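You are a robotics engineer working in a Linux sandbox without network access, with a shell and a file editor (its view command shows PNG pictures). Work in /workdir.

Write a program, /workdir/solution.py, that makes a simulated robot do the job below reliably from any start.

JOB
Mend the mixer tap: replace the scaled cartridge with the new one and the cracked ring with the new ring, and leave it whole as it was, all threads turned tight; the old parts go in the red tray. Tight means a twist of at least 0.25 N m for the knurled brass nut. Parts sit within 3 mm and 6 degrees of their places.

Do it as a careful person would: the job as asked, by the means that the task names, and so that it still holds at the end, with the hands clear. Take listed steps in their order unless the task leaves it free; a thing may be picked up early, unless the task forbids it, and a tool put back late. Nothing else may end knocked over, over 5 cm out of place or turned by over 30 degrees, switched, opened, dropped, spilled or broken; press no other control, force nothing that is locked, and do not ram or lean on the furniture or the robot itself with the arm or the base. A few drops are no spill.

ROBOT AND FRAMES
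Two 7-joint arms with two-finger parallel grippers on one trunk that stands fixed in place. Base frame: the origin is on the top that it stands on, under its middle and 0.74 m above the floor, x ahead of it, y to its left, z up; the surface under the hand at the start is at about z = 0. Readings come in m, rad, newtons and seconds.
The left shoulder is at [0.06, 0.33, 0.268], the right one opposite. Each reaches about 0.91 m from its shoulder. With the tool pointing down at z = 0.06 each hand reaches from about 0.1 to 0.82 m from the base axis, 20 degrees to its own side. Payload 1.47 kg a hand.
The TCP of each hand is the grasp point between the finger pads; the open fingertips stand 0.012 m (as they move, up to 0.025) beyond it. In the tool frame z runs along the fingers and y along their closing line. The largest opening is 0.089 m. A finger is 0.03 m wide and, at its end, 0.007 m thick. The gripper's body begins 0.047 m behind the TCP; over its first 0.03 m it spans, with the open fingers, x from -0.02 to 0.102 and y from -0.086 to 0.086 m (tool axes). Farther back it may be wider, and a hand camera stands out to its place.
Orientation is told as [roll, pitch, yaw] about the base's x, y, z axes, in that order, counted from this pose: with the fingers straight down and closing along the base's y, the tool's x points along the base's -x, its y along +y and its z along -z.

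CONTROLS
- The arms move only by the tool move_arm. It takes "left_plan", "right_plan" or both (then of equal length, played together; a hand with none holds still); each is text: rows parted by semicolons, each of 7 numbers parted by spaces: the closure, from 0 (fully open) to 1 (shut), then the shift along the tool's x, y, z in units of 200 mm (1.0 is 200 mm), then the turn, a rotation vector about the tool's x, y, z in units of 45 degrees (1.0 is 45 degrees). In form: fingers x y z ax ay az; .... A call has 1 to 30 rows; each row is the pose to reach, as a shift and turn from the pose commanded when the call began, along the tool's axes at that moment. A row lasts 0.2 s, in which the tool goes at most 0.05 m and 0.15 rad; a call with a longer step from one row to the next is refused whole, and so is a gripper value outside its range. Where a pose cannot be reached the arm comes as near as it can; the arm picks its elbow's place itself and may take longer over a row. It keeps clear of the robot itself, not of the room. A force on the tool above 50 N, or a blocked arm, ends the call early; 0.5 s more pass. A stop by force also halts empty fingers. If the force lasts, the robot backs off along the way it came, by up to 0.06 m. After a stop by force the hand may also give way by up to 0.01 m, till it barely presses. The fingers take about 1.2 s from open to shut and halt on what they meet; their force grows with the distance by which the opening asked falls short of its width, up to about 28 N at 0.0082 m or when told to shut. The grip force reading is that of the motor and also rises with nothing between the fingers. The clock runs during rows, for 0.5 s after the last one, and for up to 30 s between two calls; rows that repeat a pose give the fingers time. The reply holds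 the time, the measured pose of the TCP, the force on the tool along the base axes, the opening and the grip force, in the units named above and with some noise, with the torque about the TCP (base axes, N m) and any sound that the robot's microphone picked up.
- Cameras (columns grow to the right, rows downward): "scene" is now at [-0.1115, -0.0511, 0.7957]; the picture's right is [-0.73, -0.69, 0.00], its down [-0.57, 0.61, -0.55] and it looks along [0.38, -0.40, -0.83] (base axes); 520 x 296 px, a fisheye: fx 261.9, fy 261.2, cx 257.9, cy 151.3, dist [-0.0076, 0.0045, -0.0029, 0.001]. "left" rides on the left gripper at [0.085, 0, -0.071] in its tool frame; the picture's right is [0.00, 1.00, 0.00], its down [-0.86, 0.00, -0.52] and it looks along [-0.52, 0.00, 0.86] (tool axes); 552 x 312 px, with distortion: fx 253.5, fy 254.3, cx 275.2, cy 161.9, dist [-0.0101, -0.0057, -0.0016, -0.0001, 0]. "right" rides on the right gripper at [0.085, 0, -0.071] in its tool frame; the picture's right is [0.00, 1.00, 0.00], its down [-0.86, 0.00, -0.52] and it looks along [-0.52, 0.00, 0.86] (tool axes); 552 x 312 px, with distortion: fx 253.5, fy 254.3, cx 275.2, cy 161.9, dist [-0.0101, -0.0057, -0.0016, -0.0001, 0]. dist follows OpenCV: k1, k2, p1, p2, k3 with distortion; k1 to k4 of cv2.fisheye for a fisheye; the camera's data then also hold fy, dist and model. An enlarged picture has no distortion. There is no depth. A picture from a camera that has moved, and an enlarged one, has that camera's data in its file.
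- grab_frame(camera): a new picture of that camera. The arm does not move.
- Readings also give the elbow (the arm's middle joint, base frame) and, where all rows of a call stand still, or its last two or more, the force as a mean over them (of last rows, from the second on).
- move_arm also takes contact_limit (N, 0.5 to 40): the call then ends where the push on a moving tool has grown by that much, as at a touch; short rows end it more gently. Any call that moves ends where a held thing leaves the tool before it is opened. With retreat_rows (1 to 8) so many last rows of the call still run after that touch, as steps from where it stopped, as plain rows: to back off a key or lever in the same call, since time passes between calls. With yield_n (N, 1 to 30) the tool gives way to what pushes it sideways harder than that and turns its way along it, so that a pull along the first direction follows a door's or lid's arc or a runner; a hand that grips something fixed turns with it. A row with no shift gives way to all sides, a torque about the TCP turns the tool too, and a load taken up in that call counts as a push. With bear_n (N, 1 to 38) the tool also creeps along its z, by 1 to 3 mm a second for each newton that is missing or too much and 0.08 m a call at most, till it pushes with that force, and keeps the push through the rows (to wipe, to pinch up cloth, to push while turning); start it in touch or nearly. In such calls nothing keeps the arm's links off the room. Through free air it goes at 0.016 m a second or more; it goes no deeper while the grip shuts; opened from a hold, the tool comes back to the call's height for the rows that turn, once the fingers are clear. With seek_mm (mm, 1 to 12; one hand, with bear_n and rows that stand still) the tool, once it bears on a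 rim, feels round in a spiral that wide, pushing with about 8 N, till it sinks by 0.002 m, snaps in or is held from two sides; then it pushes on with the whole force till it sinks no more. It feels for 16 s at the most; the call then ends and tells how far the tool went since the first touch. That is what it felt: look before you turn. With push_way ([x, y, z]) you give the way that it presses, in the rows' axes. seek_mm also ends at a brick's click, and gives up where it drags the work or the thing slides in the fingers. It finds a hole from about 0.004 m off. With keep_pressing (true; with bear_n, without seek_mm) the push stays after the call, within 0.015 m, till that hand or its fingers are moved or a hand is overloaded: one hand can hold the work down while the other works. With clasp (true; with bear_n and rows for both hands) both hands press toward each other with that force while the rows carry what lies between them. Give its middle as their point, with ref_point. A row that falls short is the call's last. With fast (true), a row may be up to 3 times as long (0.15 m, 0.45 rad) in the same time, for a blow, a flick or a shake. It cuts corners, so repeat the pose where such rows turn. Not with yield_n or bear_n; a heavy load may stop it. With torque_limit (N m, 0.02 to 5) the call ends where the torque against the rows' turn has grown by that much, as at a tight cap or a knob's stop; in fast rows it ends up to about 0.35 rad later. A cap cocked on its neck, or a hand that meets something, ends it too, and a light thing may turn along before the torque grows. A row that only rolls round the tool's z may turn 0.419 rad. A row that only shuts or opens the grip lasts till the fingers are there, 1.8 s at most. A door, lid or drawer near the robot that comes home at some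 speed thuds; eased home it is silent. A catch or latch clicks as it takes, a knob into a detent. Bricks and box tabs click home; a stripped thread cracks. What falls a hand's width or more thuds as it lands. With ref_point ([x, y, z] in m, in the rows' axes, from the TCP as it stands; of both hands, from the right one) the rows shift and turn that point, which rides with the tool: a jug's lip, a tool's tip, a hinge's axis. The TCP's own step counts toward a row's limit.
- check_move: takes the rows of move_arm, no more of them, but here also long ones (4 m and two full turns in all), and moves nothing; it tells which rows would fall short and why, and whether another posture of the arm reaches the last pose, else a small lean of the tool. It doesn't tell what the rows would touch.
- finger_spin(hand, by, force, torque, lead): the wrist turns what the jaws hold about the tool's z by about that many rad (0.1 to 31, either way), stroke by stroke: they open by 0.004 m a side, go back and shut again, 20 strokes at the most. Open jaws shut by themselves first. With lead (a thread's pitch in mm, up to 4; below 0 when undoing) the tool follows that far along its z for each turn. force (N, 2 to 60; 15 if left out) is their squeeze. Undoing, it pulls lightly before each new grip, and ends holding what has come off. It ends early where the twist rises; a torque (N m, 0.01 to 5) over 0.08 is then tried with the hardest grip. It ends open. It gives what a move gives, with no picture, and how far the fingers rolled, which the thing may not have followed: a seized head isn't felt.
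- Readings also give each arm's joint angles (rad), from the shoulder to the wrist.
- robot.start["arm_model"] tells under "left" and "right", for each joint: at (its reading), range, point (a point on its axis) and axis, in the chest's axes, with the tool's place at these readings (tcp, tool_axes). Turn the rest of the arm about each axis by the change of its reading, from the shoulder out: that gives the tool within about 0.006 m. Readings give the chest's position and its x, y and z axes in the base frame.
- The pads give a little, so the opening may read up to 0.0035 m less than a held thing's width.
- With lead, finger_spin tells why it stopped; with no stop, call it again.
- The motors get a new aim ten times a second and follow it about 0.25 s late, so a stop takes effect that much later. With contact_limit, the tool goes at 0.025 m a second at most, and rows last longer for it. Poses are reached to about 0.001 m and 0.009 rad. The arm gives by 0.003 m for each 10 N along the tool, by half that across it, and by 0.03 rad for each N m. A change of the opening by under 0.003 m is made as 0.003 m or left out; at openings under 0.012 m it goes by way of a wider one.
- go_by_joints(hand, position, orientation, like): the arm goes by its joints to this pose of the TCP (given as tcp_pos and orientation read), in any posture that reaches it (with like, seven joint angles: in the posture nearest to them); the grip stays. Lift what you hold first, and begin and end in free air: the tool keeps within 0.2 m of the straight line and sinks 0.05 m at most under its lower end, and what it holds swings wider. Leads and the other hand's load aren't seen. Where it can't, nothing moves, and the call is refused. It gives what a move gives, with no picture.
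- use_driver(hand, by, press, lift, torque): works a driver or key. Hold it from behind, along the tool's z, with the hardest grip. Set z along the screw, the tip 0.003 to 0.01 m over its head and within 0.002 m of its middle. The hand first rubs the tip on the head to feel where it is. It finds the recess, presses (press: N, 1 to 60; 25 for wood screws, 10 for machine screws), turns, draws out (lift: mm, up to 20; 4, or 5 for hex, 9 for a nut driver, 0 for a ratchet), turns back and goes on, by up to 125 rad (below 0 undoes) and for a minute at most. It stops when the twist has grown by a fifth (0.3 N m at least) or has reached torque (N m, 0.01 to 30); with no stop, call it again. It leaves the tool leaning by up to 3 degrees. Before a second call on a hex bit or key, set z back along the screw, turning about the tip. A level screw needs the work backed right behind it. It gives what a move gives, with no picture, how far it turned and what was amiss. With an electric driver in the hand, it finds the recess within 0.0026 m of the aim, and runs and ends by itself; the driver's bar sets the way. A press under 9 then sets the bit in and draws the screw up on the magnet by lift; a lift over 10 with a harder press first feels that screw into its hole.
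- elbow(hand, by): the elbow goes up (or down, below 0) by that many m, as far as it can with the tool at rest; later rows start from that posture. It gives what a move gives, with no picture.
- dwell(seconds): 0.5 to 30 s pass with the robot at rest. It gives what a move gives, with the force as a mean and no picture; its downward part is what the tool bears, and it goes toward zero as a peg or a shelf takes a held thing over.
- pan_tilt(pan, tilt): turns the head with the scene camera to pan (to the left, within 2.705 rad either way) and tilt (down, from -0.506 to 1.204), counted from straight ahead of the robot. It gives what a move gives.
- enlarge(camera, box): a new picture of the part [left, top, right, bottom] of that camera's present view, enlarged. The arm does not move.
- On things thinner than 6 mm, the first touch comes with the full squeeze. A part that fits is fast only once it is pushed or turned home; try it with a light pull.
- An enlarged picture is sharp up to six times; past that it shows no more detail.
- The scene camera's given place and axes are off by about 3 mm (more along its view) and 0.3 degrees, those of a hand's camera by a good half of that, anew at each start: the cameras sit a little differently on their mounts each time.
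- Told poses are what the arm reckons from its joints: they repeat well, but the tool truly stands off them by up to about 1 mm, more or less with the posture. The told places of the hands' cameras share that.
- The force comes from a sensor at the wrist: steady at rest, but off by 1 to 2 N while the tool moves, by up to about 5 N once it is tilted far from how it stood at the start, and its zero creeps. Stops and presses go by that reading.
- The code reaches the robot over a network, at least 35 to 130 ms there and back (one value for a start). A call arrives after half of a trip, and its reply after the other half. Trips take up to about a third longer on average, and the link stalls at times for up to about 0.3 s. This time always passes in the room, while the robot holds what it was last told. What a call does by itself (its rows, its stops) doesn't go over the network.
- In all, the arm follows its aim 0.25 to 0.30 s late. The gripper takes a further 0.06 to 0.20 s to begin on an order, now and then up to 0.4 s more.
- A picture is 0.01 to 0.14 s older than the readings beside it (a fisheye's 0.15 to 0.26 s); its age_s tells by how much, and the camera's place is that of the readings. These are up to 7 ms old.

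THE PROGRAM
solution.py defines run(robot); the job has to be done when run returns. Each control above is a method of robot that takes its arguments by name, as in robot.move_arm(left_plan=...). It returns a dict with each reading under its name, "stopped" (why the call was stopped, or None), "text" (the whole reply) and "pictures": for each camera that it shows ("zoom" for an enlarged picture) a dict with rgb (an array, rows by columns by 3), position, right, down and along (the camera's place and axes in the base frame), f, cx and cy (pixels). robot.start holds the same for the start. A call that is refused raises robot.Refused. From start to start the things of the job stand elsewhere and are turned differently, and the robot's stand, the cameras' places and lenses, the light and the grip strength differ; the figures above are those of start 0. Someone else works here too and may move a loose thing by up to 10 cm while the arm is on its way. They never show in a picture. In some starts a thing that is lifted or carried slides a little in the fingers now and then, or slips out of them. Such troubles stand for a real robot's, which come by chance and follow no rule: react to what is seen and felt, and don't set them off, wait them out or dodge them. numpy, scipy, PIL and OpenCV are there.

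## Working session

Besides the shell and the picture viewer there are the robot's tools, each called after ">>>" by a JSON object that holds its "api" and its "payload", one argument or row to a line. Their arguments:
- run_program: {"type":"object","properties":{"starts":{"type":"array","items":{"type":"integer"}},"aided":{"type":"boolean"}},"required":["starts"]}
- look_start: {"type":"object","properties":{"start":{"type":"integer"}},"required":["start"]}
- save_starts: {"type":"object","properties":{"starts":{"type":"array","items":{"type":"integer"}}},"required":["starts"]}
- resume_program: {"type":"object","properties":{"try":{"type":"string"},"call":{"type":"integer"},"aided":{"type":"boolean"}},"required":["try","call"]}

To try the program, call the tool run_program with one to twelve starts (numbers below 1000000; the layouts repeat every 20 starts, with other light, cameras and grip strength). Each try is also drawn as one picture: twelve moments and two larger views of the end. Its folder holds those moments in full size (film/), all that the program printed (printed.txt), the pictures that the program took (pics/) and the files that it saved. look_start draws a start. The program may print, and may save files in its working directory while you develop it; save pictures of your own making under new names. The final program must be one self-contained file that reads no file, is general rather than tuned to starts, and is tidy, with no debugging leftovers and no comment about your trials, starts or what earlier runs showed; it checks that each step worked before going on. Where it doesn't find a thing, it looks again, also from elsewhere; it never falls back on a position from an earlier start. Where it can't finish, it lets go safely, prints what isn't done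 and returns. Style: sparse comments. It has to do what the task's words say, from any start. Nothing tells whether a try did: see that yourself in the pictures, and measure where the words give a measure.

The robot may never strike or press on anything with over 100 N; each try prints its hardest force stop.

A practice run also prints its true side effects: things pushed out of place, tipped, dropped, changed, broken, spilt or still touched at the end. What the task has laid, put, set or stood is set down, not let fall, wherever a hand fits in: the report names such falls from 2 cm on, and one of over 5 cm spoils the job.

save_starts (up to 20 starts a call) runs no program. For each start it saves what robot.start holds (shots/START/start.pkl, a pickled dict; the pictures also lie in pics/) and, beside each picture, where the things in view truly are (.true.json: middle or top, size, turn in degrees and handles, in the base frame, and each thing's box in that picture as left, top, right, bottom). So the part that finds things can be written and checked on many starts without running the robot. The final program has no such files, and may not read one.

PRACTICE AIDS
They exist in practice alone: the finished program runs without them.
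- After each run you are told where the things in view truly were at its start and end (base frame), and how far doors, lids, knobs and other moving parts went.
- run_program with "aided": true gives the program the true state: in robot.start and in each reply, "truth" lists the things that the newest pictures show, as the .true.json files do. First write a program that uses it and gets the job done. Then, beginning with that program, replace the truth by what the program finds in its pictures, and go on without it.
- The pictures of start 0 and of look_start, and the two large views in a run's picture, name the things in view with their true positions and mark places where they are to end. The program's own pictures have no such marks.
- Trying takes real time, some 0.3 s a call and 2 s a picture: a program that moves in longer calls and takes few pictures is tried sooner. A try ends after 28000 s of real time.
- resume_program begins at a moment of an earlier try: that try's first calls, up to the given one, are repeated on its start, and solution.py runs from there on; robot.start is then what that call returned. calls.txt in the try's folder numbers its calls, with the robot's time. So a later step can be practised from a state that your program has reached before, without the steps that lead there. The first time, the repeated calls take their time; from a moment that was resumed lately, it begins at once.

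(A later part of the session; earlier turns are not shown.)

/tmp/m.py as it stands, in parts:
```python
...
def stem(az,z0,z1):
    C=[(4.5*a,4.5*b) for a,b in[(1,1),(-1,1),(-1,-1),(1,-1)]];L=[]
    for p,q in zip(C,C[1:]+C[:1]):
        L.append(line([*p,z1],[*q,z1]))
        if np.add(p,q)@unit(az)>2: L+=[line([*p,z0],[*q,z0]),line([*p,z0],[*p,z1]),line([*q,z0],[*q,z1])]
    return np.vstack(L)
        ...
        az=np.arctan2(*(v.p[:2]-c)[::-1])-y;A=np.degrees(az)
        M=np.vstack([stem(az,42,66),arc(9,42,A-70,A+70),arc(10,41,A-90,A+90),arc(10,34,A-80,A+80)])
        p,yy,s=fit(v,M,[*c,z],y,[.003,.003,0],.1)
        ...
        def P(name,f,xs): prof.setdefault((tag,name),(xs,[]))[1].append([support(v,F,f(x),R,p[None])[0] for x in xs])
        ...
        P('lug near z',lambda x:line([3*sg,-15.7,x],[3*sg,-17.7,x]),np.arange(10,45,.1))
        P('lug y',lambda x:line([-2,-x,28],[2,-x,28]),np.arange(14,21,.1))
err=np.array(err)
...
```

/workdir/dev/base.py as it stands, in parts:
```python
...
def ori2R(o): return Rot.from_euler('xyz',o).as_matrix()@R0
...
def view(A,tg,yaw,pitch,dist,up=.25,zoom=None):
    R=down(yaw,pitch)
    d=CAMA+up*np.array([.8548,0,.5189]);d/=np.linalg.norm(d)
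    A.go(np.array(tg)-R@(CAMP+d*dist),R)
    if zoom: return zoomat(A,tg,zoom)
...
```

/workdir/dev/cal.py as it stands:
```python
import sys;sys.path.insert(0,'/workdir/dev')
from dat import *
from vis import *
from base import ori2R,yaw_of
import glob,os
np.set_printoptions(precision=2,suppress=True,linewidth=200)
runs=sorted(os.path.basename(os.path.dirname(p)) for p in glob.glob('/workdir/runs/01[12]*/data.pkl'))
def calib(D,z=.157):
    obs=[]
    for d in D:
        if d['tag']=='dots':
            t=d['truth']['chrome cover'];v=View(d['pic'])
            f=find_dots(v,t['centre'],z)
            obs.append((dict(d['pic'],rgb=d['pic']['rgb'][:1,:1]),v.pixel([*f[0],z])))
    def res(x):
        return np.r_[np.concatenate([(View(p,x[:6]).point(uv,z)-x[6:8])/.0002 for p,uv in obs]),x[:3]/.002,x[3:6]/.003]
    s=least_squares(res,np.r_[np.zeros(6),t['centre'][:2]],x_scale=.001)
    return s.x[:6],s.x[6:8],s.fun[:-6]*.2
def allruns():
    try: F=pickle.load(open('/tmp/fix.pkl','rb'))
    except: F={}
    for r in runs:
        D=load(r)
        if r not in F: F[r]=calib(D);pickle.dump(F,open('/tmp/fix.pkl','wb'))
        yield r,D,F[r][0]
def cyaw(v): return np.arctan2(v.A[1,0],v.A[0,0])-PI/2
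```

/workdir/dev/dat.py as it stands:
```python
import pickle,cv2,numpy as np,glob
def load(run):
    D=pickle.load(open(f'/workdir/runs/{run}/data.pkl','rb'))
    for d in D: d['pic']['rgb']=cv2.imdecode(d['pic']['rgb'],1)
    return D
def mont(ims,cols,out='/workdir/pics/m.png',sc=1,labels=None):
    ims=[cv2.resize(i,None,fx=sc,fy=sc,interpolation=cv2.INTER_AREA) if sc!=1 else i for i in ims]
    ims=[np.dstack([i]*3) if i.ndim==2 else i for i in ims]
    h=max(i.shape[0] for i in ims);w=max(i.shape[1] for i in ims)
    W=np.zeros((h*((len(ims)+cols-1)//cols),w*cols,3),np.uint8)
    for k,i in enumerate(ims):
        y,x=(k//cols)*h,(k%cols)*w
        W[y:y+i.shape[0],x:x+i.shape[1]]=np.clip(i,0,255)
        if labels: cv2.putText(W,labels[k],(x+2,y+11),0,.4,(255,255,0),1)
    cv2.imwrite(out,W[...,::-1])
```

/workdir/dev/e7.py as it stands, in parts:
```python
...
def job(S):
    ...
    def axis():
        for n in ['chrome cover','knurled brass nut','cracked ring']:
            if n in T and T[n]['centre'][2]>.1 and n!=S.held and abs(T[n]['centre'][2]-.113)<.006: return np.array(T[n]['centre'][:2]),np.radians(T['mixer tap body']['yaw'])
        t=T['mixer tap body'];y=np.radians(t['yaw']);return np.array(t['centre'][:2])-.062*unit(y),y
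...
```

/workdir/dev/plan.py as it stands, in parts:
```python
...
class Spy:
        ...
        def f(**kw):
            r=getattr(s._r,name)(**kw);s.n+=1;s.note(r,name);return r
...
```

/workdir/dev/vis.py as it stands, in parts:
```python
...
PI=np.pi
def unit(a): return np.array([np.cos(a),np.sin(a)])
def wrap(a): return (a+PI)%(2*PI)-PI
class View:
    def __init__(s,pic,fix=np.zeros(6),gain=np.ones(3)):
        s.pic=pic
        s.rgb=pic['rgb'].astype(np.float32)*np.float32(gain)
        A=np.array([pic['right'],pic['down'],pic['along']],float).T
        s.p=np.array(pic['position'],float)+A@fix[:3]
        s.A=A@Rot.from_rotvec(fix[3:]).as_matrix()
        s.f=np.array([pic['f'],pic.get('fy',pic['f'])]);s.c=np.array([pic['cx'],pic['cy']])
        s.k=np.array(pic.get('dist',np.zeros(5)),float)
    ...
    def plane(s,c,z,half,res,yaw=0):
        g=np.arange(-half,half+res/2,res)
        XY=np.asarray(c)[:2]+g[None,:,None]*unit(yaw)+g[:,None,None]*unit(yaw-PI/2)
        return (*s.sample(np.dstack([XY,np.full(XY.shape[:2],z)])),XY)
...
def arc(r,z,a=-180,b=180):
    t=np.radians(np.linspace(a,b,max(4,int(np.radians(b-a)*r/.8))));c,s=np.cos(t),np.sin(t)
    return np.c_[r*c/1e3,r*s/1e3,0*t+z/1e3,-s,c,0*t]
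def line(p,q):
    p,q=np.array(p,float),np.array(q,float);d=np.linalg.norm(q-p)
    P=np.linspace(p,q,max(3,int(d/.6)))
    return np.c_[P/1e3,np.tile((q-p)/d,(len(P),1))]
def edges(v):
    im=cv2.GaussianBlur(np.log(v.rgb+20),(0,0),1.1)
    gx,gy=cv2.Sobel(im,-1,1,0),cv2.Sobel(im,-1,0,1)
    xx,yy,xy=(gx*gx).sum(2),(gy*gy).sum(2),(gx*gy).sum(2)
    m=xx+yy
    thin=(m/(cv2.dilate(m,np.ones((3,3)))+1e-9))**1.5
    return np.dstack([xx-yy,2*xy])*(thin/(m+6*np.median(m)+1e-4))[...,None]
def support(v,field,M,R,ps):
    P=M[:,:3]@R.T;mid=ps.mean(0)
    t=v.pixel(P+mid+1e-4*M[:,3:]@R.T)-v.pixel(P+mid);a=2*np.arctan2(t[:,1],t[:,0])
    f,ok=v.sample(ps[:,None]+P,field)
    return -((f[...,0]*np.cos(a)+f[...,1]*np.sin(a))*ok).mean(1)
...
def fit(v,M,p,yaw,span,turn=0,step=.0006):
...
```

View /workdir/pics/m.png

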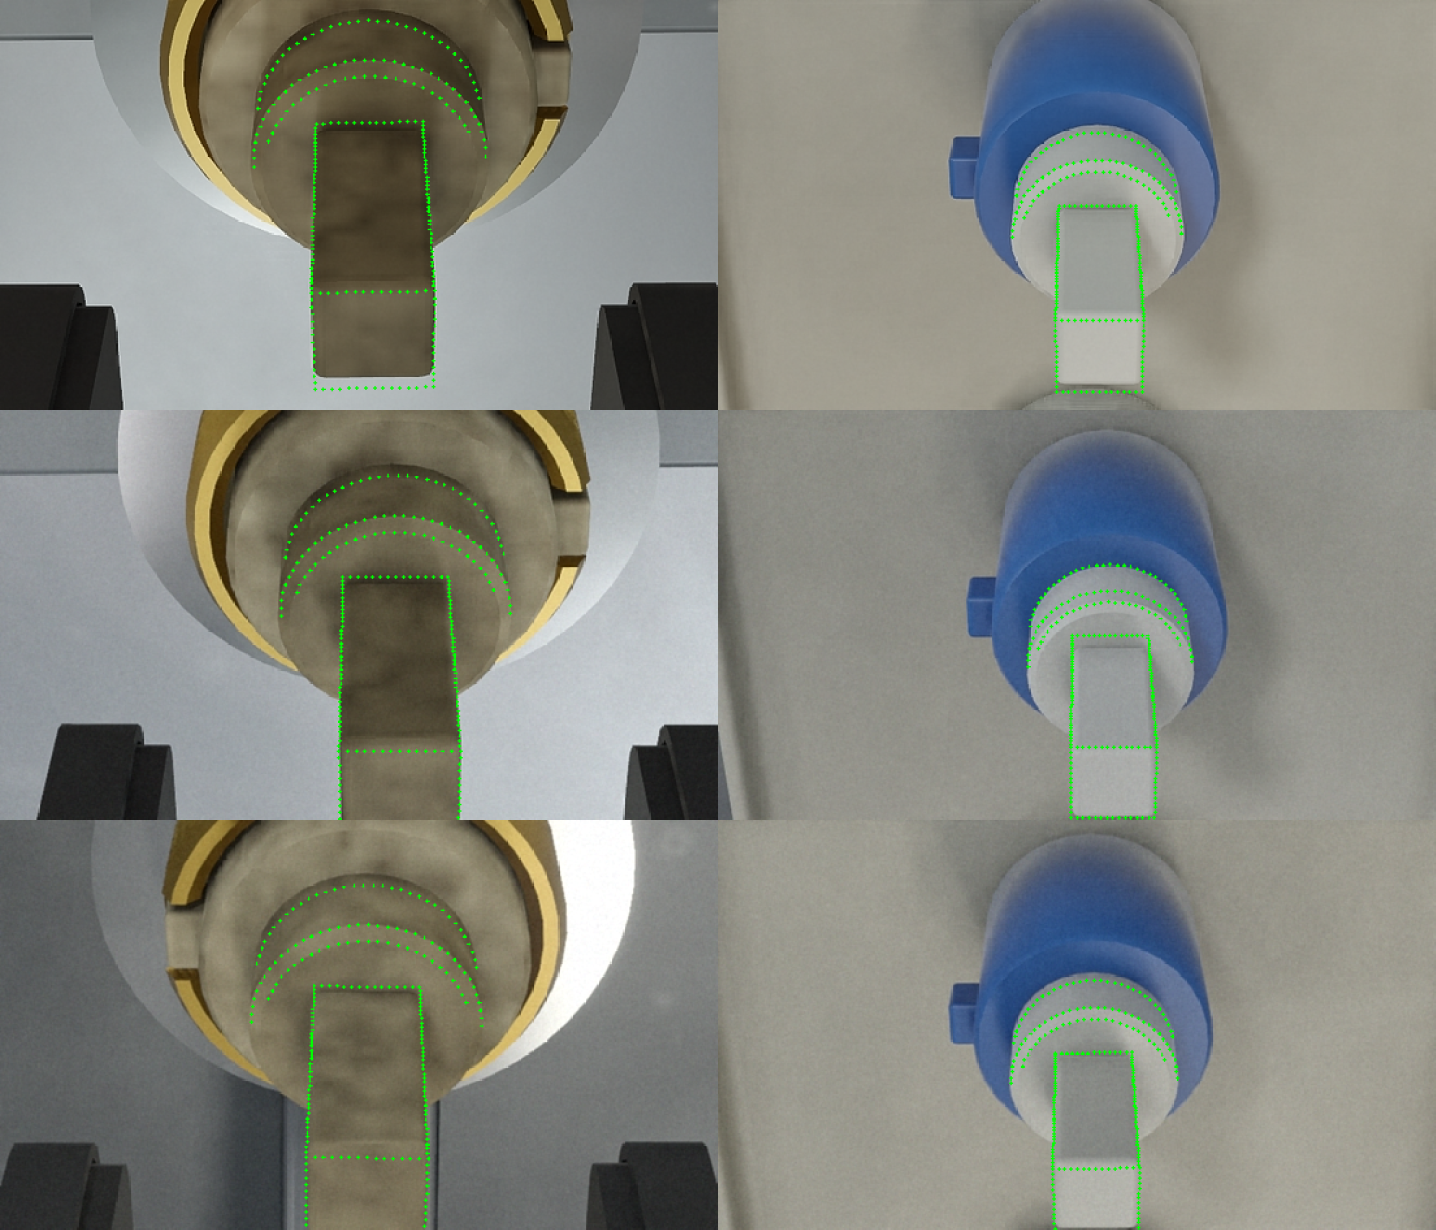

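```bash
cd /workdir; python - <<'E'
s=open('/tmp/m.py').read()
s=s.replace("M=np.vstack([stem(az,42,66),arc(9,42,A-70,A+70),arc(10,41,A-90,A+90),arc(10,34,A-80,A+80)])","M=np.vstack([stem(az,44,65.8),arc(9,44,A-70,A+70),arc(10,43,A-130,A+130),arc(10,34,A-80,A+80),arc(15,34,A-130,A+130)])")
s=s.replace("[-2,-x,28],[2,-x,28]","[-2,-x,29],[2,-x,29]").replace("P('lug y'","P('lug far z',lambda x:line([-3*sg,-15.7,x],[-3*sg,-17.7,x]),np.arange(20,45,.1))\n        P('lug y'")
open('/tmp/m.py','w').write(s)
E
time python /tmp/m.py
```

```text
[[ 1.88  0.    0.22  0.7   0.89  0.95 -0.22  0.17  0.8  -0.67  0.39 -0.17]
 [ 0.43  0.   -0.84 -0.1   0.96  0.31  0.48  0.49  0.56  0.34  0.08 -0.45]
 [ 0.17  0.66  0.41  0.24  0.42  0.02 -0.19  0.22 -1.27 -0.02 -0.44  0.42]
 [ 0.29  0.25  0.35  0.32  0.29  0.29  0.33  0.33  0.27  0.27  0.35  0.3 ]]
[[ 0.65 -0.18  0.23 -0.1  -0.11 -0.36 -0.09  0.28  0.6  -0.39  0.76 -0.24]
 [-0.73  0.45  0.4  -0.97 -0.12  0.17  0.61 -0.02  0.07 -1.42  0.38  0.8 ]
 [-0.86  0.66  0.93  0.86  0.15  0.66  1.34  0.    1.1   0.59  0.    0.25]
 [ 0.32  0.32  0.37  0.36  0.39  0.31  0.4   0.35  0.33  0.31  0.38  0.34]]
('stem', 'r15 near z') [(43.5, 0.21), (44.8, 0.29)]
('stem', 'r10 near z') [(31.7, 0.16), (33.9, 0.57), (35.1, 0.42), (36.1, 0.32), (41.8, 0.2), (43.0, 0.54), (45.9, 0.29)]
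('stem', 'side r z34') [(9.4, 0.19), (10.0, 0.27), (14.5, 0.27), (15.0, 0.34), (15.7, 0.23), (17.2, 0.16)]
('stem', 'stem near z') [(42.5, 0.2), (44.1, 0.58), (45.0, 0.49), (45.6, 0.29), (65.7, 0.3), (66.8, 0.29), (67.3, 0.28)]
('stem', 'stem far z') []
('stem', 'lug near z') [(26.8, 0.17), (28.5, 0.49), (38.3, 0.18)]
('stem', 'lug far z') [(28.5, 0.36)]
('stem', 'lug y') [(15.1, 0.25), (17.7, 0.33), (18.3, 0.46)]
('near new cartridge', 'r15 near z') [(-0.7, 0.25), (1.4, 0.33), (5.8, 0.47), (6.2, 0.47), (8.4, 0.45), (9.9, 0.42), (14.5, 0.33), (16.3, 0.35), (20.9, 0.2), (23.0, 0.17), (24.3, 0.16), (34.2, 0.31), (35.7, 0.46), (39.2, 0.23), (40.4, 0.23), (41.3, 0.22), (44.3, 0.36)]
('near new cartridge', 'r10 near z') [(28.6, 0.27), (30.4, 0.25), (34.0, 0.66), (36.2, 0.31), (43.1, 0.59), (46.1, 0.45)]
('near new cartridge', 'side r z34') [(10.0, 0.33), (10.8, 0.21), (14.3, 0.45), (14.8, 0.38)]
('near new cartridge', 'stem near z') [(36.1, 0.32), (41.8, 0.19), (43.7, 0.56), (44.8, 0.5), (46.1, 0.15), (65.8, 0.62)]
('near new cartridge', 'stem far z') [(65.8, 0.44)]
('near new cartridge', 'lug near z') [(22.9, 0.54), (28.8, 0.4), (29.9, 0.27), (39.1, 0.31)]
('near new cartridge', 'lug far z') [(28.5, 0.45)]
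('near new cartridge', 'lug y') [(15.1, 0.38), (15.9, 0.24), (17.7, 0.31), (18.3, 0.59)]
real	0m14.682s
user	0m14.480s
sys	0m0.129s
```

```bash
cd /workdir; cat > /tmp/m.py <<'E'
import sys;sys.path.insert(0,'dev')
from cal import *
from scipy.signal import find_peaks
ims=[];prof={};err=[]
for k,(r,D,fix) in enumerate(allruns()):
    if k<4: continue
    o=[]
    for d in [d for d in D if d['tag']=='collar']:
        v=View(d['pic'],fix);t=d['truth']['mixer tap body']
        c=np.array(t['centre'][:2]);y=np.radians(t['yaw']);c-=.062*unit(y)
        az=np.arctan2(*(v.p[:2]-c)[::-1])-y;A=np.degrees(az)
        M=np.vstack([arc(16.65,0,-75,255),arc(18,0,-75,255)])
        p,yy,s=fit(v,M,[*c,.107],y,[.003,.003,0])
        S=np.vstack([line([x,-16.1,0],[x,-17.6,0]) for x in(-3.8,3.8)])
        F=cv2.GaussianBlur(edges(v),(0,0),1)
        ys=np.radians(np.arange(-8,8,.2));sc=[support(v,F,S,Rot.from_euler('z',y+a).as_matrix(),p[None])[0] for a in ys];yy=y+ys[np.argmax(sc)]
        o+=[np.r_[(p[:2]-c)*1e3,np.degrees(yy-y),s,max(sc)].round(2)]
        if k in(6,9,12,14): ims.append(v.plane(p[:2]+.017*unit(yy-PI/2),.107,.009,.00005,yy)[0])
        R=Rot.from_euler('z',yy).as_matrix()
        def P(name,f,xs): prof.setdefault((name,int(np.round(wrap(az)/(PI/2)))%4),(xs,[]))[1].append([support(v,F,f(x),R,p[None])[0] for x in xs])
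        P('slot',lambda x:line([x,-16.2,0],[x,-17.5,0]),np.arange(-8,8,.05))
    print(r,*o)
for k,(xs,o) in prof.items():
    q=np.mean(o,0);print(k,[(round(float(xs[i]),2),round(float(q[i]),2)) for i in find_peaks(q,height=.15)[0]])
mont(ims,4,sc=1)
E
time python /tmp/m.py
```

```text
012_start10 [-1.11 -0.14  1.6   0.33  0.02] [ 0.   -0.37 -0.4   0.4   0.22] [-0.74  0.6  -0.2   0.47 -0.04]
012_start11 [-0.74  0.32 -1.    0.28  0.04] [ 0.    0.23 -0.6   0.38  0.15] [-0.37  0.97 -0.6   0.39  0.11]
012_start12 [0.28 0.69 3.   0.28 0.15] [-0.51 -0.18 -1.    0.24  0.16] [ 0.51 -0.92 -2.    0.25  0.1 ]
012_start13 [-0.23  1.11  1.6   0.47 -0.  ] [ 0.09  1.48  1.6   0.54 -0.05]
012_start14 [-0.32  0.   -2.    0.25  0.07] [0.92 0.37 1.2  0.25 0.12] [0.65 1.29 2.2  0.24 0.13]
012_start15 [ 0.37  0.88 -1.    0.41 -0.05] [-0.37 -0.14  0.6   0.49  0.1 ] [ 0.51 -0.42 -0.8   0.35  0.08]
012_start16 [ 0.09 -0.83 -1.8   0.29  0.15] [0.69 0.   0.2  0.3  0.14] [0.09 0.46 0.   0.33 0.1 ]
012_start4 [-0.28  0.32  1.4   0.36  0.12] [-0.09  0.69  1.    0.3   0.18] [-0.46  0.97 -1.2   0.32  0.05]
012_start6 [ 0.23  0.09 -0.2   0.42 -0.03] [0.37 0.37 1.6  0.39 0.22] [-0.09  0.69 -0.4   0.49 -0.01]
012_start7 [0.23 0.14 0.4  0.36 0.09] [ 1.11 -0.23 -1.    0.46  0.25] [ 0.14  0.97 -1.2   0.46  0.02]
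012_start8 [ 0.09  0.28 -1.4   0.42  0.22] [-0.28 -0.51 -1.2   0.4   0.15] [ 1.34 -0.65  0.8   0.3   0.17]
012_start9 [-0.51 -0.23  1.6   0.4  -0.  ] [-0.46  0.14 -0.4   0.32  0.12]
('slot', 2) []
('slot', 3) [(-3.9, 0.17), (3.85, 0.21)]
('slot', 0) [(-3.8, 0.32)]
('slot', 1) [(-3.8, 0.22)]
real	0m6.855s
user	0m6.709s
sys	0m0.185s
```

View /workdir/pics/m.png

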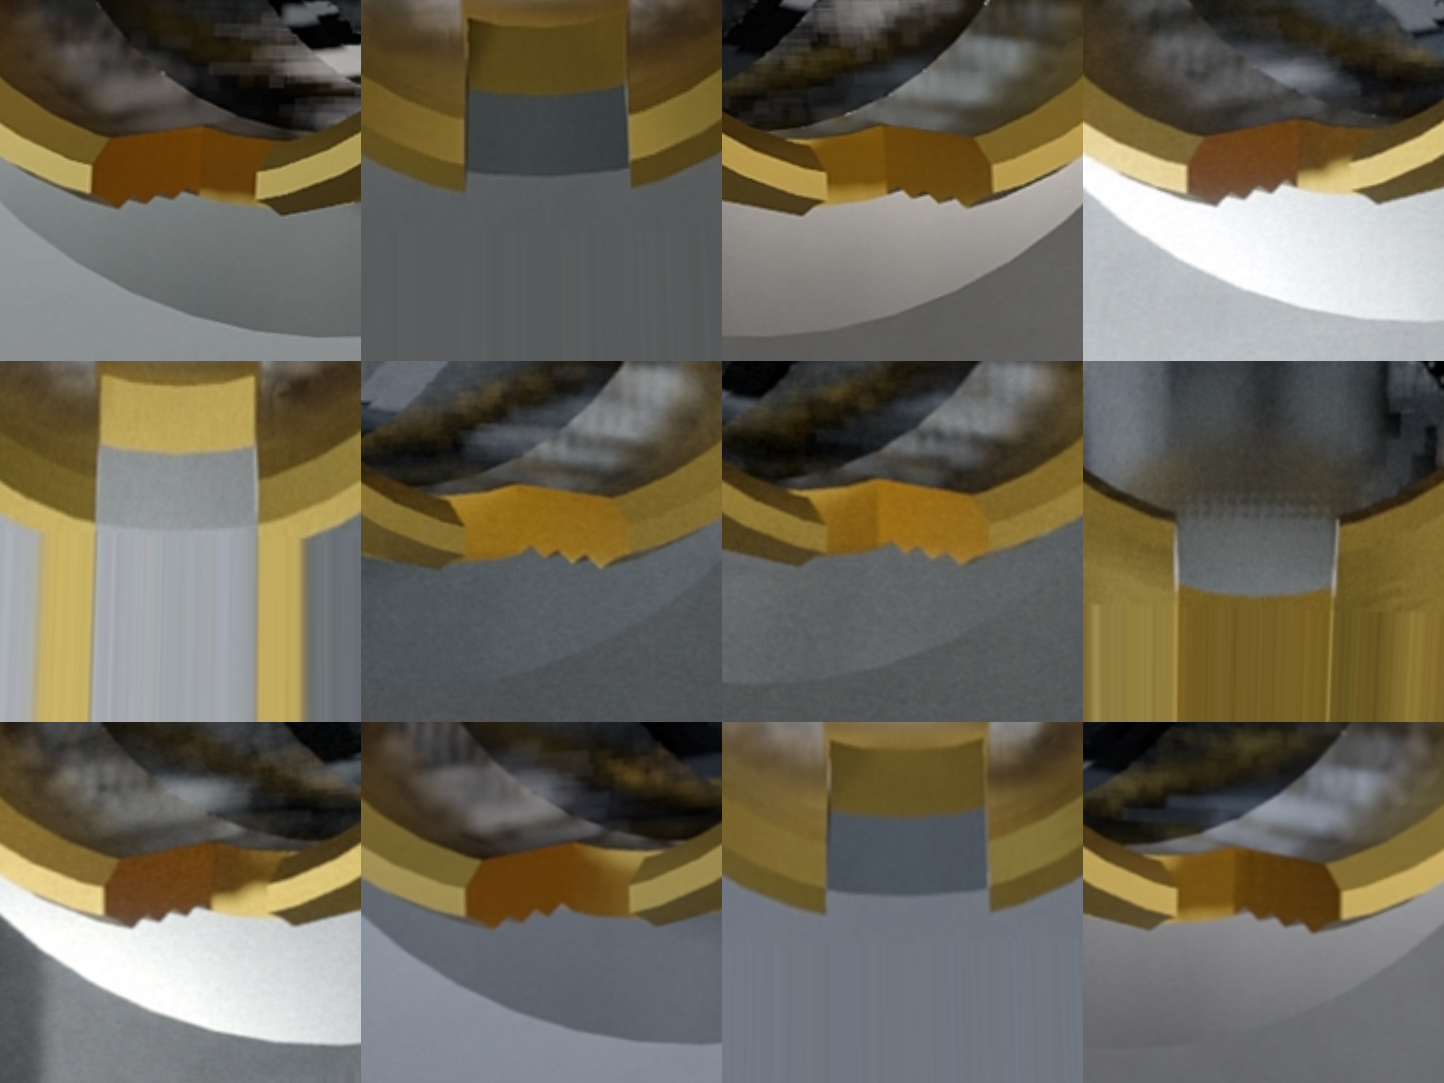

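```bash
cd /workdir; cat > /tmp/m.py <<'E'
import sys;sys.path.insert(0,'dev')
from cal import *
ims=[]
X,Y=np.meshgrid(np.arange(.05,.75,.005),np.arange(-.85,.65,.005),indexing='ij')
for k,(r,D,fix) in enumerate(allruns()):
    if k not in(5,6,8,9,11,13,14): continue
    for d in [d for d in D if d['tag']=='survey'][::-1]:
        v=View(d['pic'])
        l=cv2.GaussianBlur(np.log(v.rgb+10),(0,0),1)
        l-=np.median((l-l.mean(2,keepdims=True))[:195].reshape(-1,3),0)
        g=np.sqrt((cv2.Sobel(l,-1,1,0)**2+cv2.Sobel(l,-1,0,1)**2).mean(2))/8
        beige=(l[...,0]+l[...,1])/2-l[...,2]
        print(r,np.median(g))
        ims+=[128+beige*600,np.clip(g*5000,0,255)]
mont(ims,4,sc=.8)
E
time python /tmp/m.py
```

```text
012_start11 0.008740915
012_start11 0.0078754565
012_start12 0.0073951706
012_start12 0.005864328
012_start14 0.0059177
012_start14 0.0074816504
012_start15 0.005867648
012_start15 0.008209335
012_start4 0.0069536953
012_start4 0.0084587
012_start7 0.0061668996
012_start7 0.0055996743
012_start8 0.005666596
012_start8 0.005289536
real	0m3.476s
user	0m3.396s
sys	0m0.146s
```

View /workdir/pics/m.png

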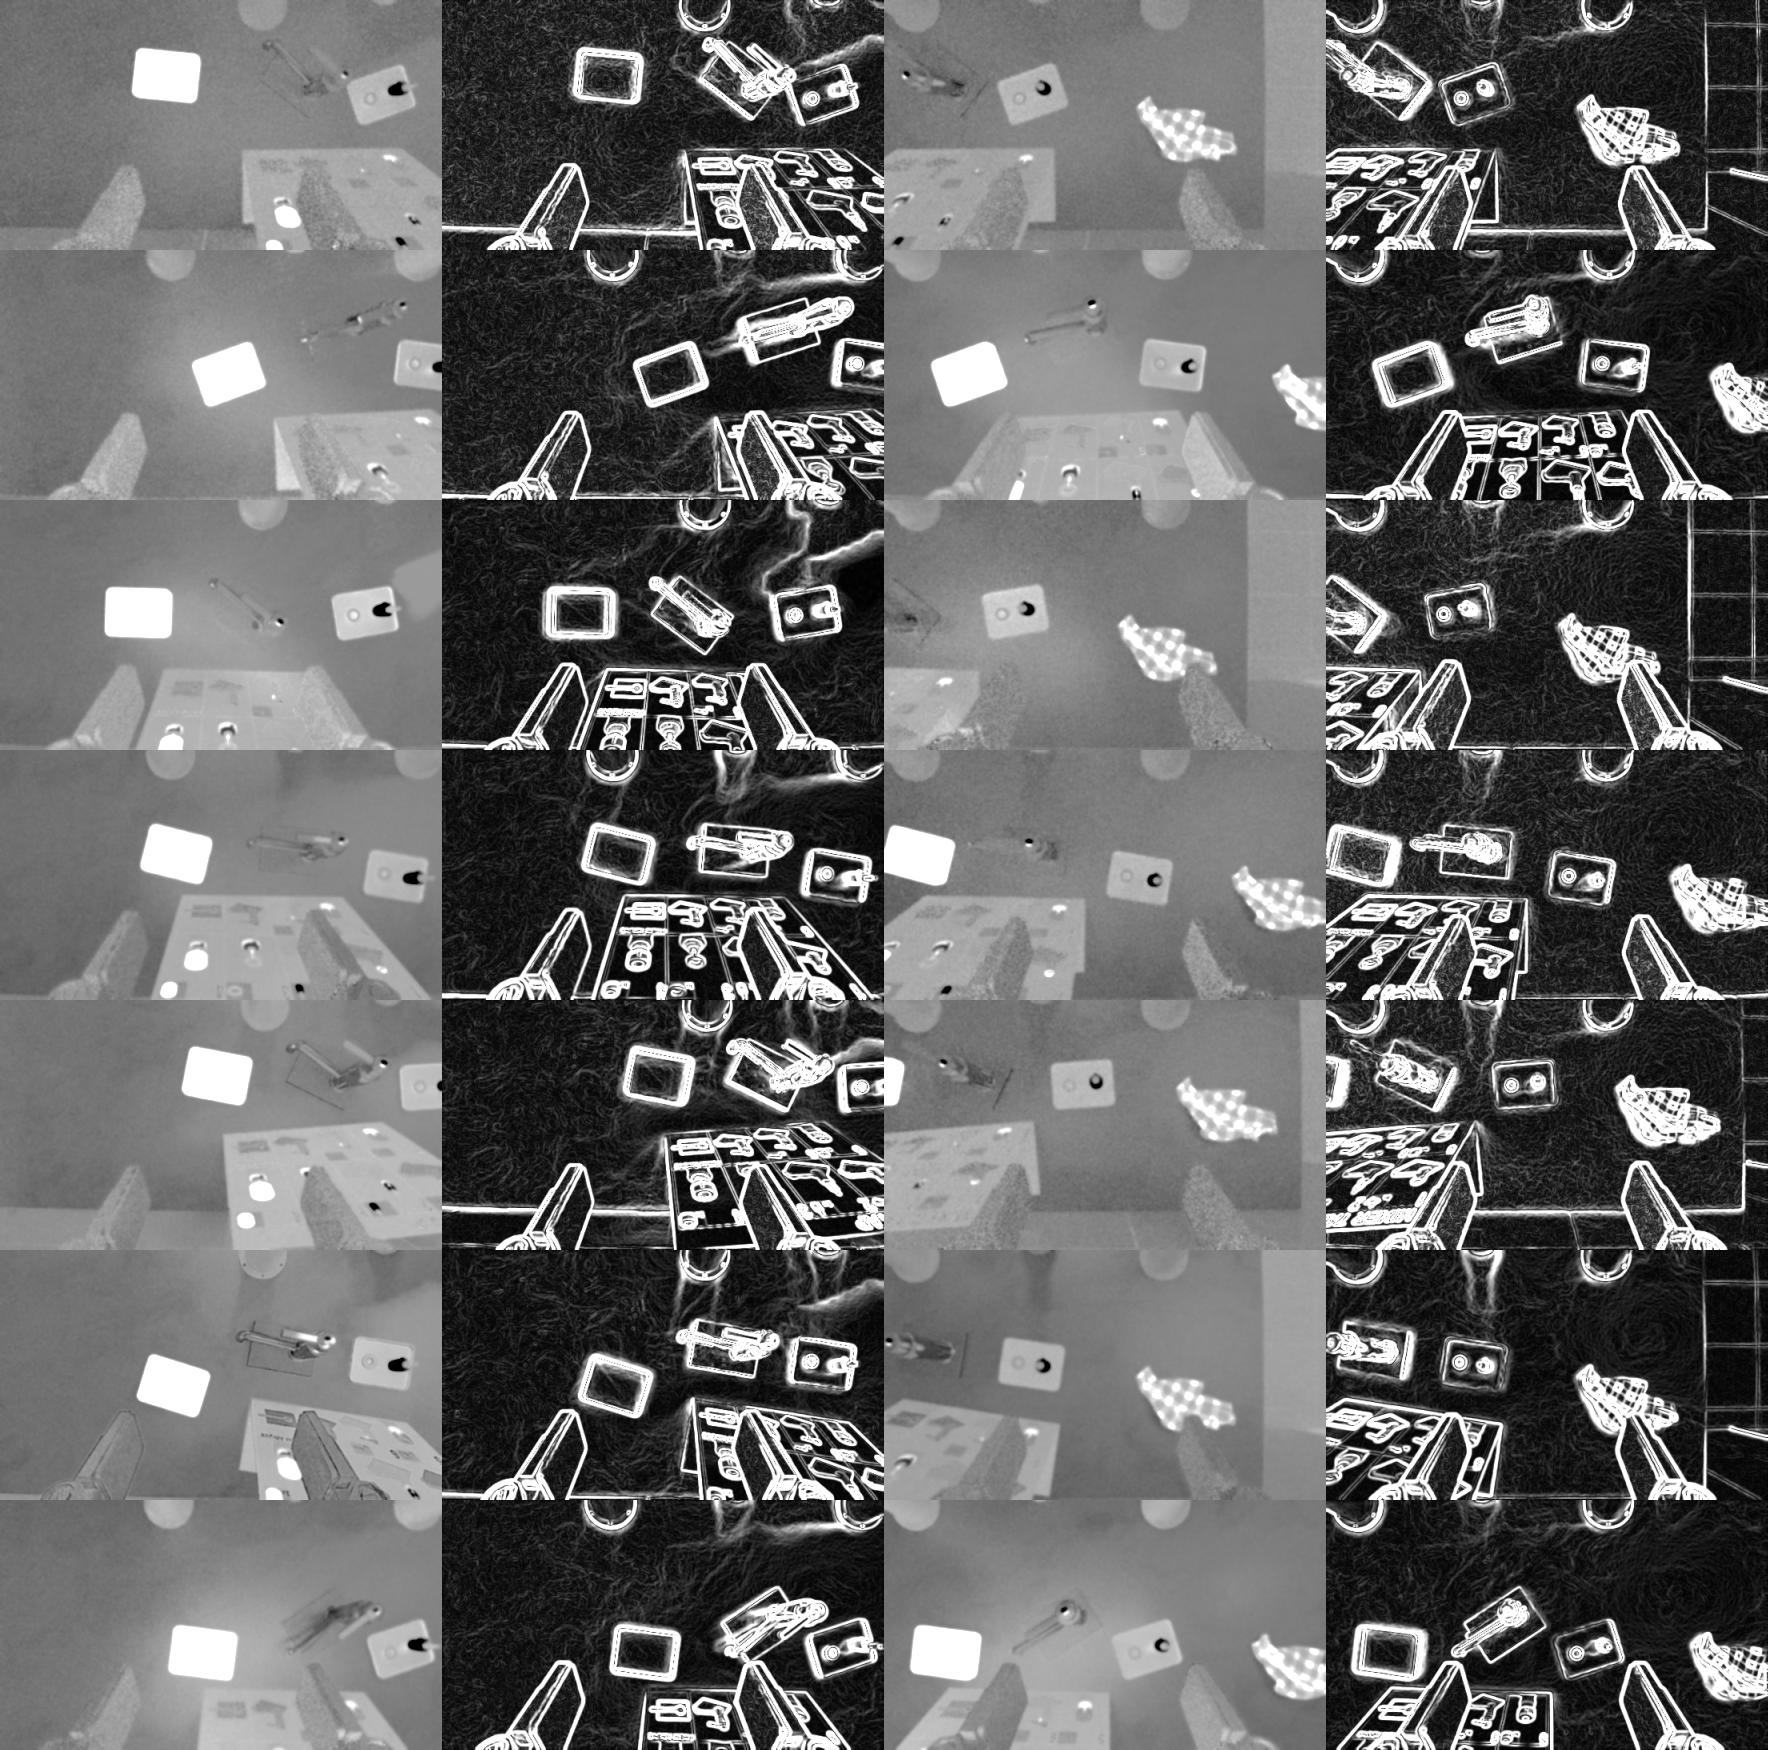

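```bash
cd /workdir; cat > dev/p1.py <<'E'
"""Mends the mixer tap: strips it, swaps the cartridge and the ring, and builds it up again."""
from dataclasses import dataclass
from typing import Callable

import cv2
import numpy as np
from scipy import ndimage as ndi
from scipy.optimize import least_squares
from scipy.spatial.transform import Rotation

PI = np.pi
DOWN = np.diag([-1.0, 1.0, -1.0])
FULL_GAP = 0.0889


class Trouble(Exception):
    """A step could not be done."""


# ---------------------------------------------------------------- geometry

def unit(angle):
    return np.array([np.cos(angle), np.sin(angle)])


def bearing(v):
    return np.arctan2(v[1], v[0])


def wrap(angle):
    return (angle + PI) % (2 * PI) - PI


def about_z(angle):
    return Rotation.from_euler("z", angle).as_matrix()


def pointing_down(yaw, pitch=0.0):
    return Rotation.from_euler("yz", [pitch, yaw]).as_matrix() @ DOWN


def yaw_of(R):
    return np.arctan2(-R[0, 1], R[1, 1])


def grid(*axes):
    return np.stack(np.meshgrid(*axes, indexing="ij"), -1)


def steps(half, step):
    n = np.ceil(half / step - 1e-9)
    return np.arange(-n, n + 1) * step


# ---------------------------------------------------------------- pictures

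class View:
    """A picture of a hand camera; `fix` corrects the camera's shift and turn on its mount."""

    def __init__(self, picture, fix=np.zeros(6)):
        self.picture = picture
        axes = np.array([picture["right"], picture["down"], picture["along"]], float).T
        self.place = np.array(picture["position"], float) + axes @ fix[:3]
        self.axes = axes @ Rotation.from_rotvec(fix[3:]).as_matrix()
        self.f = np.array([picture["f"], picture.get("fy", picture["f"])])
        self.middle = np.array([picture["cx"], picture["cy"]])
        self.dist = np.array(picture.get("dist", np.zeros(5)), float)
        self._edges = None

    def distort(self, q):
        k1, k2, p1, p2, k3 = self.dist
        if not self.dist.any():
            return q
        x, y = q[..., 0], q[..., 1]
        r = np.minimum(x * x + y * y, 2.5)
        gain = 1 + r * (k1 + r * (k2 + r * k3))
        return np.stack([x * gain + 2 * p1 * x * y + p2 * (r + 2 * x * x),
                         y * gain + 2 * p2 * x * y + p1 * (r + 2 * y * y)], -1)

    def pixel(self, points):
        q = (np.asarray(points) - self.place) @ self.axes
        return self.distort(q[..., :2] / np.maximum(q[..., 2:], 1e-3)) * self.f + self.middle

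    def point(self, pixel, z):
        """Where the pixel's ray meets the level z."""
        seen = (np.asarray(pixel, float) - self.middle) / self.f
        q = seen.copy()
        for _ in range(4):
            q += seen - self.distort(q)
        ray = self.axes @ [*q, 1]
        return (self.place + ray * (z - self.place[2]) / ray[2])[:2]

    def sample(self, image, points):
        uv = self.pixel(points).astype(np.float32)
        inside = ((uv > 0) & (uv < np.array(image.shape[1::-1]) - 1)).all(-1)
        return cv2.remap(image, uv[..., 0], uv[..., 1], cv2.INTER_LINEAR), inside

    def level(self, image, xy, z):
        return self.sample(image, np.dstack([xy, np.full(xy.shape[:2], z)]))

    def log_rgb(self, blur):
        return cv2.GaussianBlur(np.log(self.picture["rgb"].astype(np.float32) + 20), (0, 0), blur)

    def edges(self):
        """Thin edges as vectors of twice the gradient's angle, about 1 long where clear."""
        if self._edges is None:
            image = self.log_rgb(1.1)
            gx, gy = cv2.Sobel(image, -1, 1, 0), cv2.Sobel(image, -1, 0, 1)
            xx, yy, xy = (gx * gx).sum(2), (gy * gy).sum(2), (gx * gy).sum(2)
            power = xx + yy
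            ridge = (power / (cv2.dilate(power, np.ones((3, 3))) + 1e-9)) ** 1.5
            weight = ridge / (power + 6 * np.median(power) + 1e-4)
            self._edges = np.dstack([xx - yy, 2 * xy]) * weight[..., None]
        return self._edges


# Outlines are rows of a point (m) and a tangent, drawn in mm from the middle of a part's foot
# for a camera at `eye` in the part's frame.

def arc(r, z, middle=0.0, half=180, centre=(0, 0), squash=1.0):
    t = middle + np.radians(np.linspace(-half, half, max(5, int(half * r / 25))))
    points = np.c_[centre[0] + r * np.cos(t), centre[1] + squash * r * np.sin(t), 0 * t + z]
    return np.c_[points / 1000, -np.sin(t), squash * np.cos(t), 0 * t]


def line(a, b):
    way = np.subtract(b, a)
    points = np.linspace(a, b, max(4, int(np.linalg.norm(way) / 0.8)))
    return np.c_[points / 1000, np.tile(way / np.linalg.norm(way), (len(points), 1))]


def flanks(r, z0, z1, eye):
    spread = np.arccos(min(1.0, r / np.hypot(*eye[:2])))
    feet = [r * unit(bearing(eye) + side * spread) for side in (-1, 1)]
    return np.vstack([line([*foot, z0], [*foot, z1]) for foot in feet])


def block(x0, x1, y0, y1, z0, z1, eye):
    corners = np.array([[x0, y0], [x1, y0], [x1, y1], [x0, y1]])
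    lines = []
    for a, b in zip(corners, np.roll(corners, -1, 0)):
        lines.append(line([*a, z1], [*b, z1]))
        outward = unit(bearing(b - a) - PI / 2)
        if outward @ unit(bearing(eye[:2] - a)) > 0.25:
            lines += [line([*a, z0], [*b, z0]), line([*a, z0], [*a, z1]), line([*b, z0], [*b, z1])]
    return np.vstack(lines)


def lever_outline(eye):
    dots = [arc(5.65, 24, centre=(0, y), squash=0.485) for y in (-3.25, 3.25)]
    return np.vstack(2 * dots + [arc(19, 0, bearing(eye), 60), flanks(19, 2, 18, eye)])


def cover_outline(eye):
    return np.vstack([arc(9, 36), arc(9, 36), arc(27, 0, bearing(eye), 55), flanks(27, 2, 22, eye)])


def nut_outline(eye):
    near = bearing(eye)
    return np.vstack([arc(11, 26), arc(11, 26), arc(22.75, 25.6, near + PI, 110),
                      arc(23, 0.5, near, 55)])


def ring_outline(eye):
    near = bearing(eye)
    return np.vstack([arc(17, 8), arc(11.45, 8), arc(10.5, 7.05), arc(17, 0, near, 55)])


def stem_outline(eye):
    near = bearing(eye)
    return np.vstack([block(-4.5, 4.5, -4.5, 4.5, 44, 65.8, eye), arc(9, 44, near, 70),
                      arc(10, 43, near, 130), arc(10, 34, near, 80), arc(14.4, 34, near, 130),
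                      block(-3, 3, -18.3, -15, 23, 28.7, eye)])


def cartridge_outline(eye):
    return np.vstack([stem_outline(eye), flanks(15, 3, 32, eye), arc(15, 1.5, bearing(eye), 60)])


def collar_outline(eye):
    near = bearing(eye)
    cheeks = [line([x, -14.9, 0], [x, -18.4, 0]) for x in (-4.1, 4.1)]
    return np.vstack(3 * cheeks + [arc(16.65, 0, PI / 2, 165), arc(18, 0, PI / 2, 165)])


def support(view, field, outline, yaw, places):
    """How well edges bear out the outline at each of the places, from 0 to about 0.7."""
    R = about_z(yaw)
    points, middle = outline[:, :3] @ R.T, places.mean(0)
    way = view.pixel(points + middle + 1e-4 * outline[:, 3:] @ R.T) - view.pixel(points + middle)
    along = unit(2 * bearing(way.T)).T
    scores = []
    for some in np.array_split(places, 1 + len(places) // 2000):
        found, inside = view.sample(field, some[:, None] + points)
        scores.append(-((found * along).sum(-1) * inside).mean(1))
    return np.concatenate(scores)


@dataclass
class Pose:
    place: np.ndarray
    yaw: float = 0.0
    score: float = 0.0

    @property
    def xy(self):
        return self.place[:2]


def fit(view, draw, guess, span, turn=0.0, step=0.0006):
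    """The best pose of an outline within `span` and `turn` of the guess, coarse to fine."""
    place, yaw, span = np.array(guess.place, float), guess.yaw, np.array(span, float)
    pixels = view.f[0] / np.linalg.norm(place - view.place)
    while True:
        blur = max(0.7, 0.5 * step * pixels)
        field = cv2.GaussianBlur(view.edges(), (0, 0), blur) * (1.25 * blur)
        places = place + grid(*[steps(half, step) for half in span]).reshape(-1, 3)
        yaws = yaw + steps(turn, step / 0.012)
        scores = np.array([support(view, field, draw(1000 * (view.place - place) @ about_z(y)), y, places)
                           for y in yaws])
        i, j = np.unravel_index(scores.argmax(), scores.shape)
        place, yaw = places[j], yaws[i]
        if step < 1e-4:
            return Pose(place, yaw, scores[i, j])
        span, turn = np.minimum(span, 2.2 * step), min(turn, 1.5 * step / 0.012)
        step /= 2.6
E
cat > dev/cal2.py <<'E'
import sys;sys.path.insert(0,'/workdir/dev')
from cal import allruns,load,mont,ori2R,runs
from p1 import *
np.set_printoptions(precision=2,suppress=True,linewidth=220)
def draw(v,f,q):
    M=f(1000*(v.place-q.place)@about_z(q.yaw));im=v.picture['rgb'].copy()
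    for u in v.pixel(M[:,:3]@about_z(q.yaw).T+q.place): cv2.circle(im,(int(round(u[0])),int(round(u[1]))),1,(0,255,0),-1)
    return im
E
cat > /tmp/m.py <<'E'
import sys;sys.path.insert(0,'dev')
from cal2 import *
ims=[]
names=[('chrome lever',lever_outline,.028),('chrome cover',cover_outline,.032),('knurled brass nut',nut_outline,.028),('cracked ring',ring_outline,.026),('scaled cartridge',cartridge_outline,.071)]
out={n[0]:[] for n in names}
for k,(r,D,fix) in enumerate(allruns()):
    if k<4: continue
    G=[d for d in D if d['tag'] in('grip','held0','held1')]
    h=[d['cam'] for d in D if d['tag']=='hover'][0]
    for i,(n,f,dz) in enumerate(names):
        o=[]
        for d in G[3*i+1:3*i+3]:
            R=ori2R(d['read'][h+'_orientation']);t=d['truth'][n];p=np.array(d['read'][h+'_tcp_pos']);v=View(d['pic'],fix)
            y=yaw_of(R)+(PI if abs(wrap(np.radians(t['yaw'])-yaw_of(R)))>PI/2 else 0)
            q=fit(v,f,Pose(p-[0,0,dz+.004],y),[.004,.001,.011],.2 if i==0 else .05 if i==4 else 0)
            o+=[*(R.T@(q.place-p)*1e3),(p[2]-t['foot_top_z'][0])*1e3,q.score]
            if i in(0,4): o.append(np.degrees(wrap(q.yaw-np.radians(t['yaw']))))
        if k in(8,9,15): ims.append(draw(v,f,q))
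        out[n].append(o)
for n,o in out.items(): print(n);print(np.array(o))
mont(ims,5,sc=.7)
E
time python /tmp/m.py
```

```text
chrome lever
[[-2.29  0.18 28.78 27.6   0.47  0.65 -2.4  -0.29 28.66 28.    0.48  0.31]
 [-0.16 -0.18 28.49 28.6   0.45  0.31 -0.07  0.08 28.73 28.9   0.48  0.37]
 [ 1.26 -0.25 26.68 26.9   0.38  0.59  0.77  0.8  27.08 29.    0.39 -0.05]
 [ 0.56 -0.19 29.23 28.1   0.45  0.14  0.09 -0.32 29.38 28.2   0.45  0.14]
 [ 0.44 -0.06 26.6  27.7   0.46  0.71  0.19  0.18 26.75 31.8   0.53 -0.04]
 [-0.47 -0.05 27.98 27.6   0.4  -0.34 -0.14  1.03 28.26 27.6   0.43 -0.02]
 [ 1.17  0.09 27.05 27.6   0.48  0.53  1.21 -0.22 27.33 29.2   0.51  0.51]
 [ 0.72  0.25 27.34 32.5   0.48 -1.02  0.45  0.1  27.62 32.7   0.5  -0.88]
 [-0.45  0.18 28.21 27.6   0.42  0.34 -1.02 -0.1  29.2  29.2   0.48  0.01]
 [ 0.1  -0.27 29.96 28.9   0.49  0.75  0.01 -0.74 29.93 29.    0.48 -0.58]
 [-0.64 -0.04 28.31 27.8   0.45 -0.58 -0.85  0.03 28.58 28.    0.42 -0.32]
 [-0.14  0.21 27.8  27.6   0.49  0.76 -0.01 -0.1  28.05 27.7   0.46  0.68]]
chrome cover
[[-2.36 -0.15 33.52 32.4   0.32 -2.5   0.46 33.09 33.    0.37]
 [-0.81 -0.05 32.54 32.    0.29 -1.04  0.13 33.08 32.7   0.36]
 [ 0.61 -0.31 31.99 32.4   0.38  0.05 -0.65 32.31 33.    0.33]
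 [-0.72 -0.13 32.36 31.6   0.32 -0.6  -0.32 32.68 31.9   0.3 ]
 [-1.95  0.13 31.07 32.3   0.35 -1.77  0.33 31.42 32.5   0.37]
 [-1.73  0.16 32.63 32.7   0.41 -2.04  0.42 32.68 32.8   0.4 ]
 [ 0.16  0.04 32.54 32.9   0.29  0.17 -0.3  32.68 32.9   0.35]
 [-0.5   0.44 31.57 31.3   0.34 -0.71  0.32 31.48 31.6   0.37]
 [-1.46  0.1  32.45 32.3   0.31 -1.72  0.11 32.4  31.9   0.4 ]
 [-0.92  0.07 33.78 31.5   0.3  -1.11 -0.16 33.97 32.4   0.35]
 [-0.42 -0.39 32.22 32.5   0.39 -0.79 -0.2  32.45 32.4   0.36]
 [-1.01  0.43 32.12 32.    0.32 -2.13  0.25 32.72 33.2   0.37]]
knurled brass nut
[[-2.27 -0.04 30.16 29.9   0.44 -1.13  0.56 29.05 29.7   0.48]
 [ 0.13  0.13 26.93 29.2   0.35 -2.19 -0.08 29.23 29.    0.36]
 [ 0.81 -0.18 25.96 27.8   0.46  0.71 -0.4  25.77 27.9   0.51]
 [ 0.4   0.07 28.5  29.1   0.38  0.39 -0.8  29.74 29.4   0.47]
 [ 0.93 -0.31 26.61 29.2   0.48  1.37  0.03 26.83 29.1   0.52]
 [ 0.66  0.25 28.48 29.5   0.43 -0.23  0.23 28.43 29.5   0.44]
 [ 1.26  0.29 27.11 28.6   0.49 -0.23  0.18 28.26 28.8   0.46]
 [ 0.5  -0.35 27.74 29.2   0.43  0.17 -0.22 28.26 29.6   0.48]
 [-1.32  0.41 28.57 28.4   0.41  0.46 -0.26 27.29 27.6   0.44]
 [ 0.    0.06 29.6  29.5   0.5  -0.15 -0.17 29.93 29.5   0.51]
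 [-0.38  0.14 28.35 29.3   0.45 -0.28 -0.58 28.45 29.2   0.49]
 [ 0.7   0.05 27.8  28.7   0.49 -0.02  0.19 41.98 42.1   0.47]]
cracked ring
[[-2.12  0.36 27.1  25.6   0.28 -2.61 -0.02 27.46 27.    0.37]
 [-1.72  0.19 26.99 25.8   0.26 -1.55 -0.13 26.59 26.7   0.3 ]
 [ 0.42 -0.17 25.7  25.9   0.4   0.45  0.07 19.6  21.    0.34]
 [-1.62  0.17 28.02 26.9   0.28 -2.55 -1.23 30.21 28.1   0.36]
 [ 0.07  0.09 25.11 25.9   0.3   0.64 -0.39 25.34 26.7   0.33]
 [-1.08 -0.21 27.06 26.1   0.38 -0.89  0.3  26.82 26.1   0.29]
 [ 0.3   0.23 25.57 26.8   0.27 -0.1  -0.05 25.94 26.3   0.36]
 [-0.88  0.02 26.36 26.3   0.26 -1.3  -0.2  26.58 26.7   0.36]
 [-1.75 -0.12 26.95 25.9   0.25 -2.09  0.28 27.55 26.6   0.29]
 [-0.63 -0.11 27.42 25.5   0.26 -1.13 -0.69 27.91 25.7   0.36]
 [-0.26 -0.18 25.98 25.2   0.4  -0.42 -0.04 25.7  25.6   0.34]
 [-1.38  0.31 27.05 26.3   0.26 -0.9   0.09 26.78 26.7   0.32]]
scaled cartridge
[[-2.28 -0.69 70.8  70.7   0.23  0.23 -1.79 -0.82 71.04 71.4   0.23  0.14]
 [-0.8  -0.61 70.06 70.4   0.19  1.61 -0.8  -0.36 70.94 71.3   0.18 -0.  ]
 [ 0.19 -0.29 70.19 72.1   0.22  0.4  -0.12 -0.04 70.48 72.2   0.21  2.31]
 [ 0.69 -0.35 71.63 70.6   0.22  0.45 -0.23 -0.22 76.2  75.3   0.23  0.2 ]
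 [ 1.82  0.3  69.21 70.6   0.24  3.99  1.84 -0.19 73.21 75.2   0.22 -0.79]
 [-1.18 -0.13 71.85 71.5   0.22 -0.17 -1.34  0.02 74.58 74.1   0.19  0.2 ]
 [-0.07  0.08 71.04 71.8   0.21  5.9   0.65  0.05 71.12 71.7   0.23  6.09]
 [-0.74 -0.05 72.24 72.8   0.21  2.83 -0.28 -0.07 72.64 72.8   0.21 -8.05]
 [-1.32  0.31 72.88 72.2   0.19 -0.47 -1.34  0.49 72.41 72.3   0.19  0.03]
 [-0.96 -0.03 71.86 70.9   0.23  0.1  -1.03 -0.18 71.68 71.    0.23 -1.11]
 [-1.2  -0.19 71.4  71.4   0.25 -3.28 -0.98  0.42 71.12 71.3   0.22  6.25]
 [-0.23 -0.11 71.12 71.2   0.2   4.37 -0.9   0.36 71.77 72.3   0.2  -7.61]]
real	1m53.761s
user	1m44.643s
sys	0m6.808s
```

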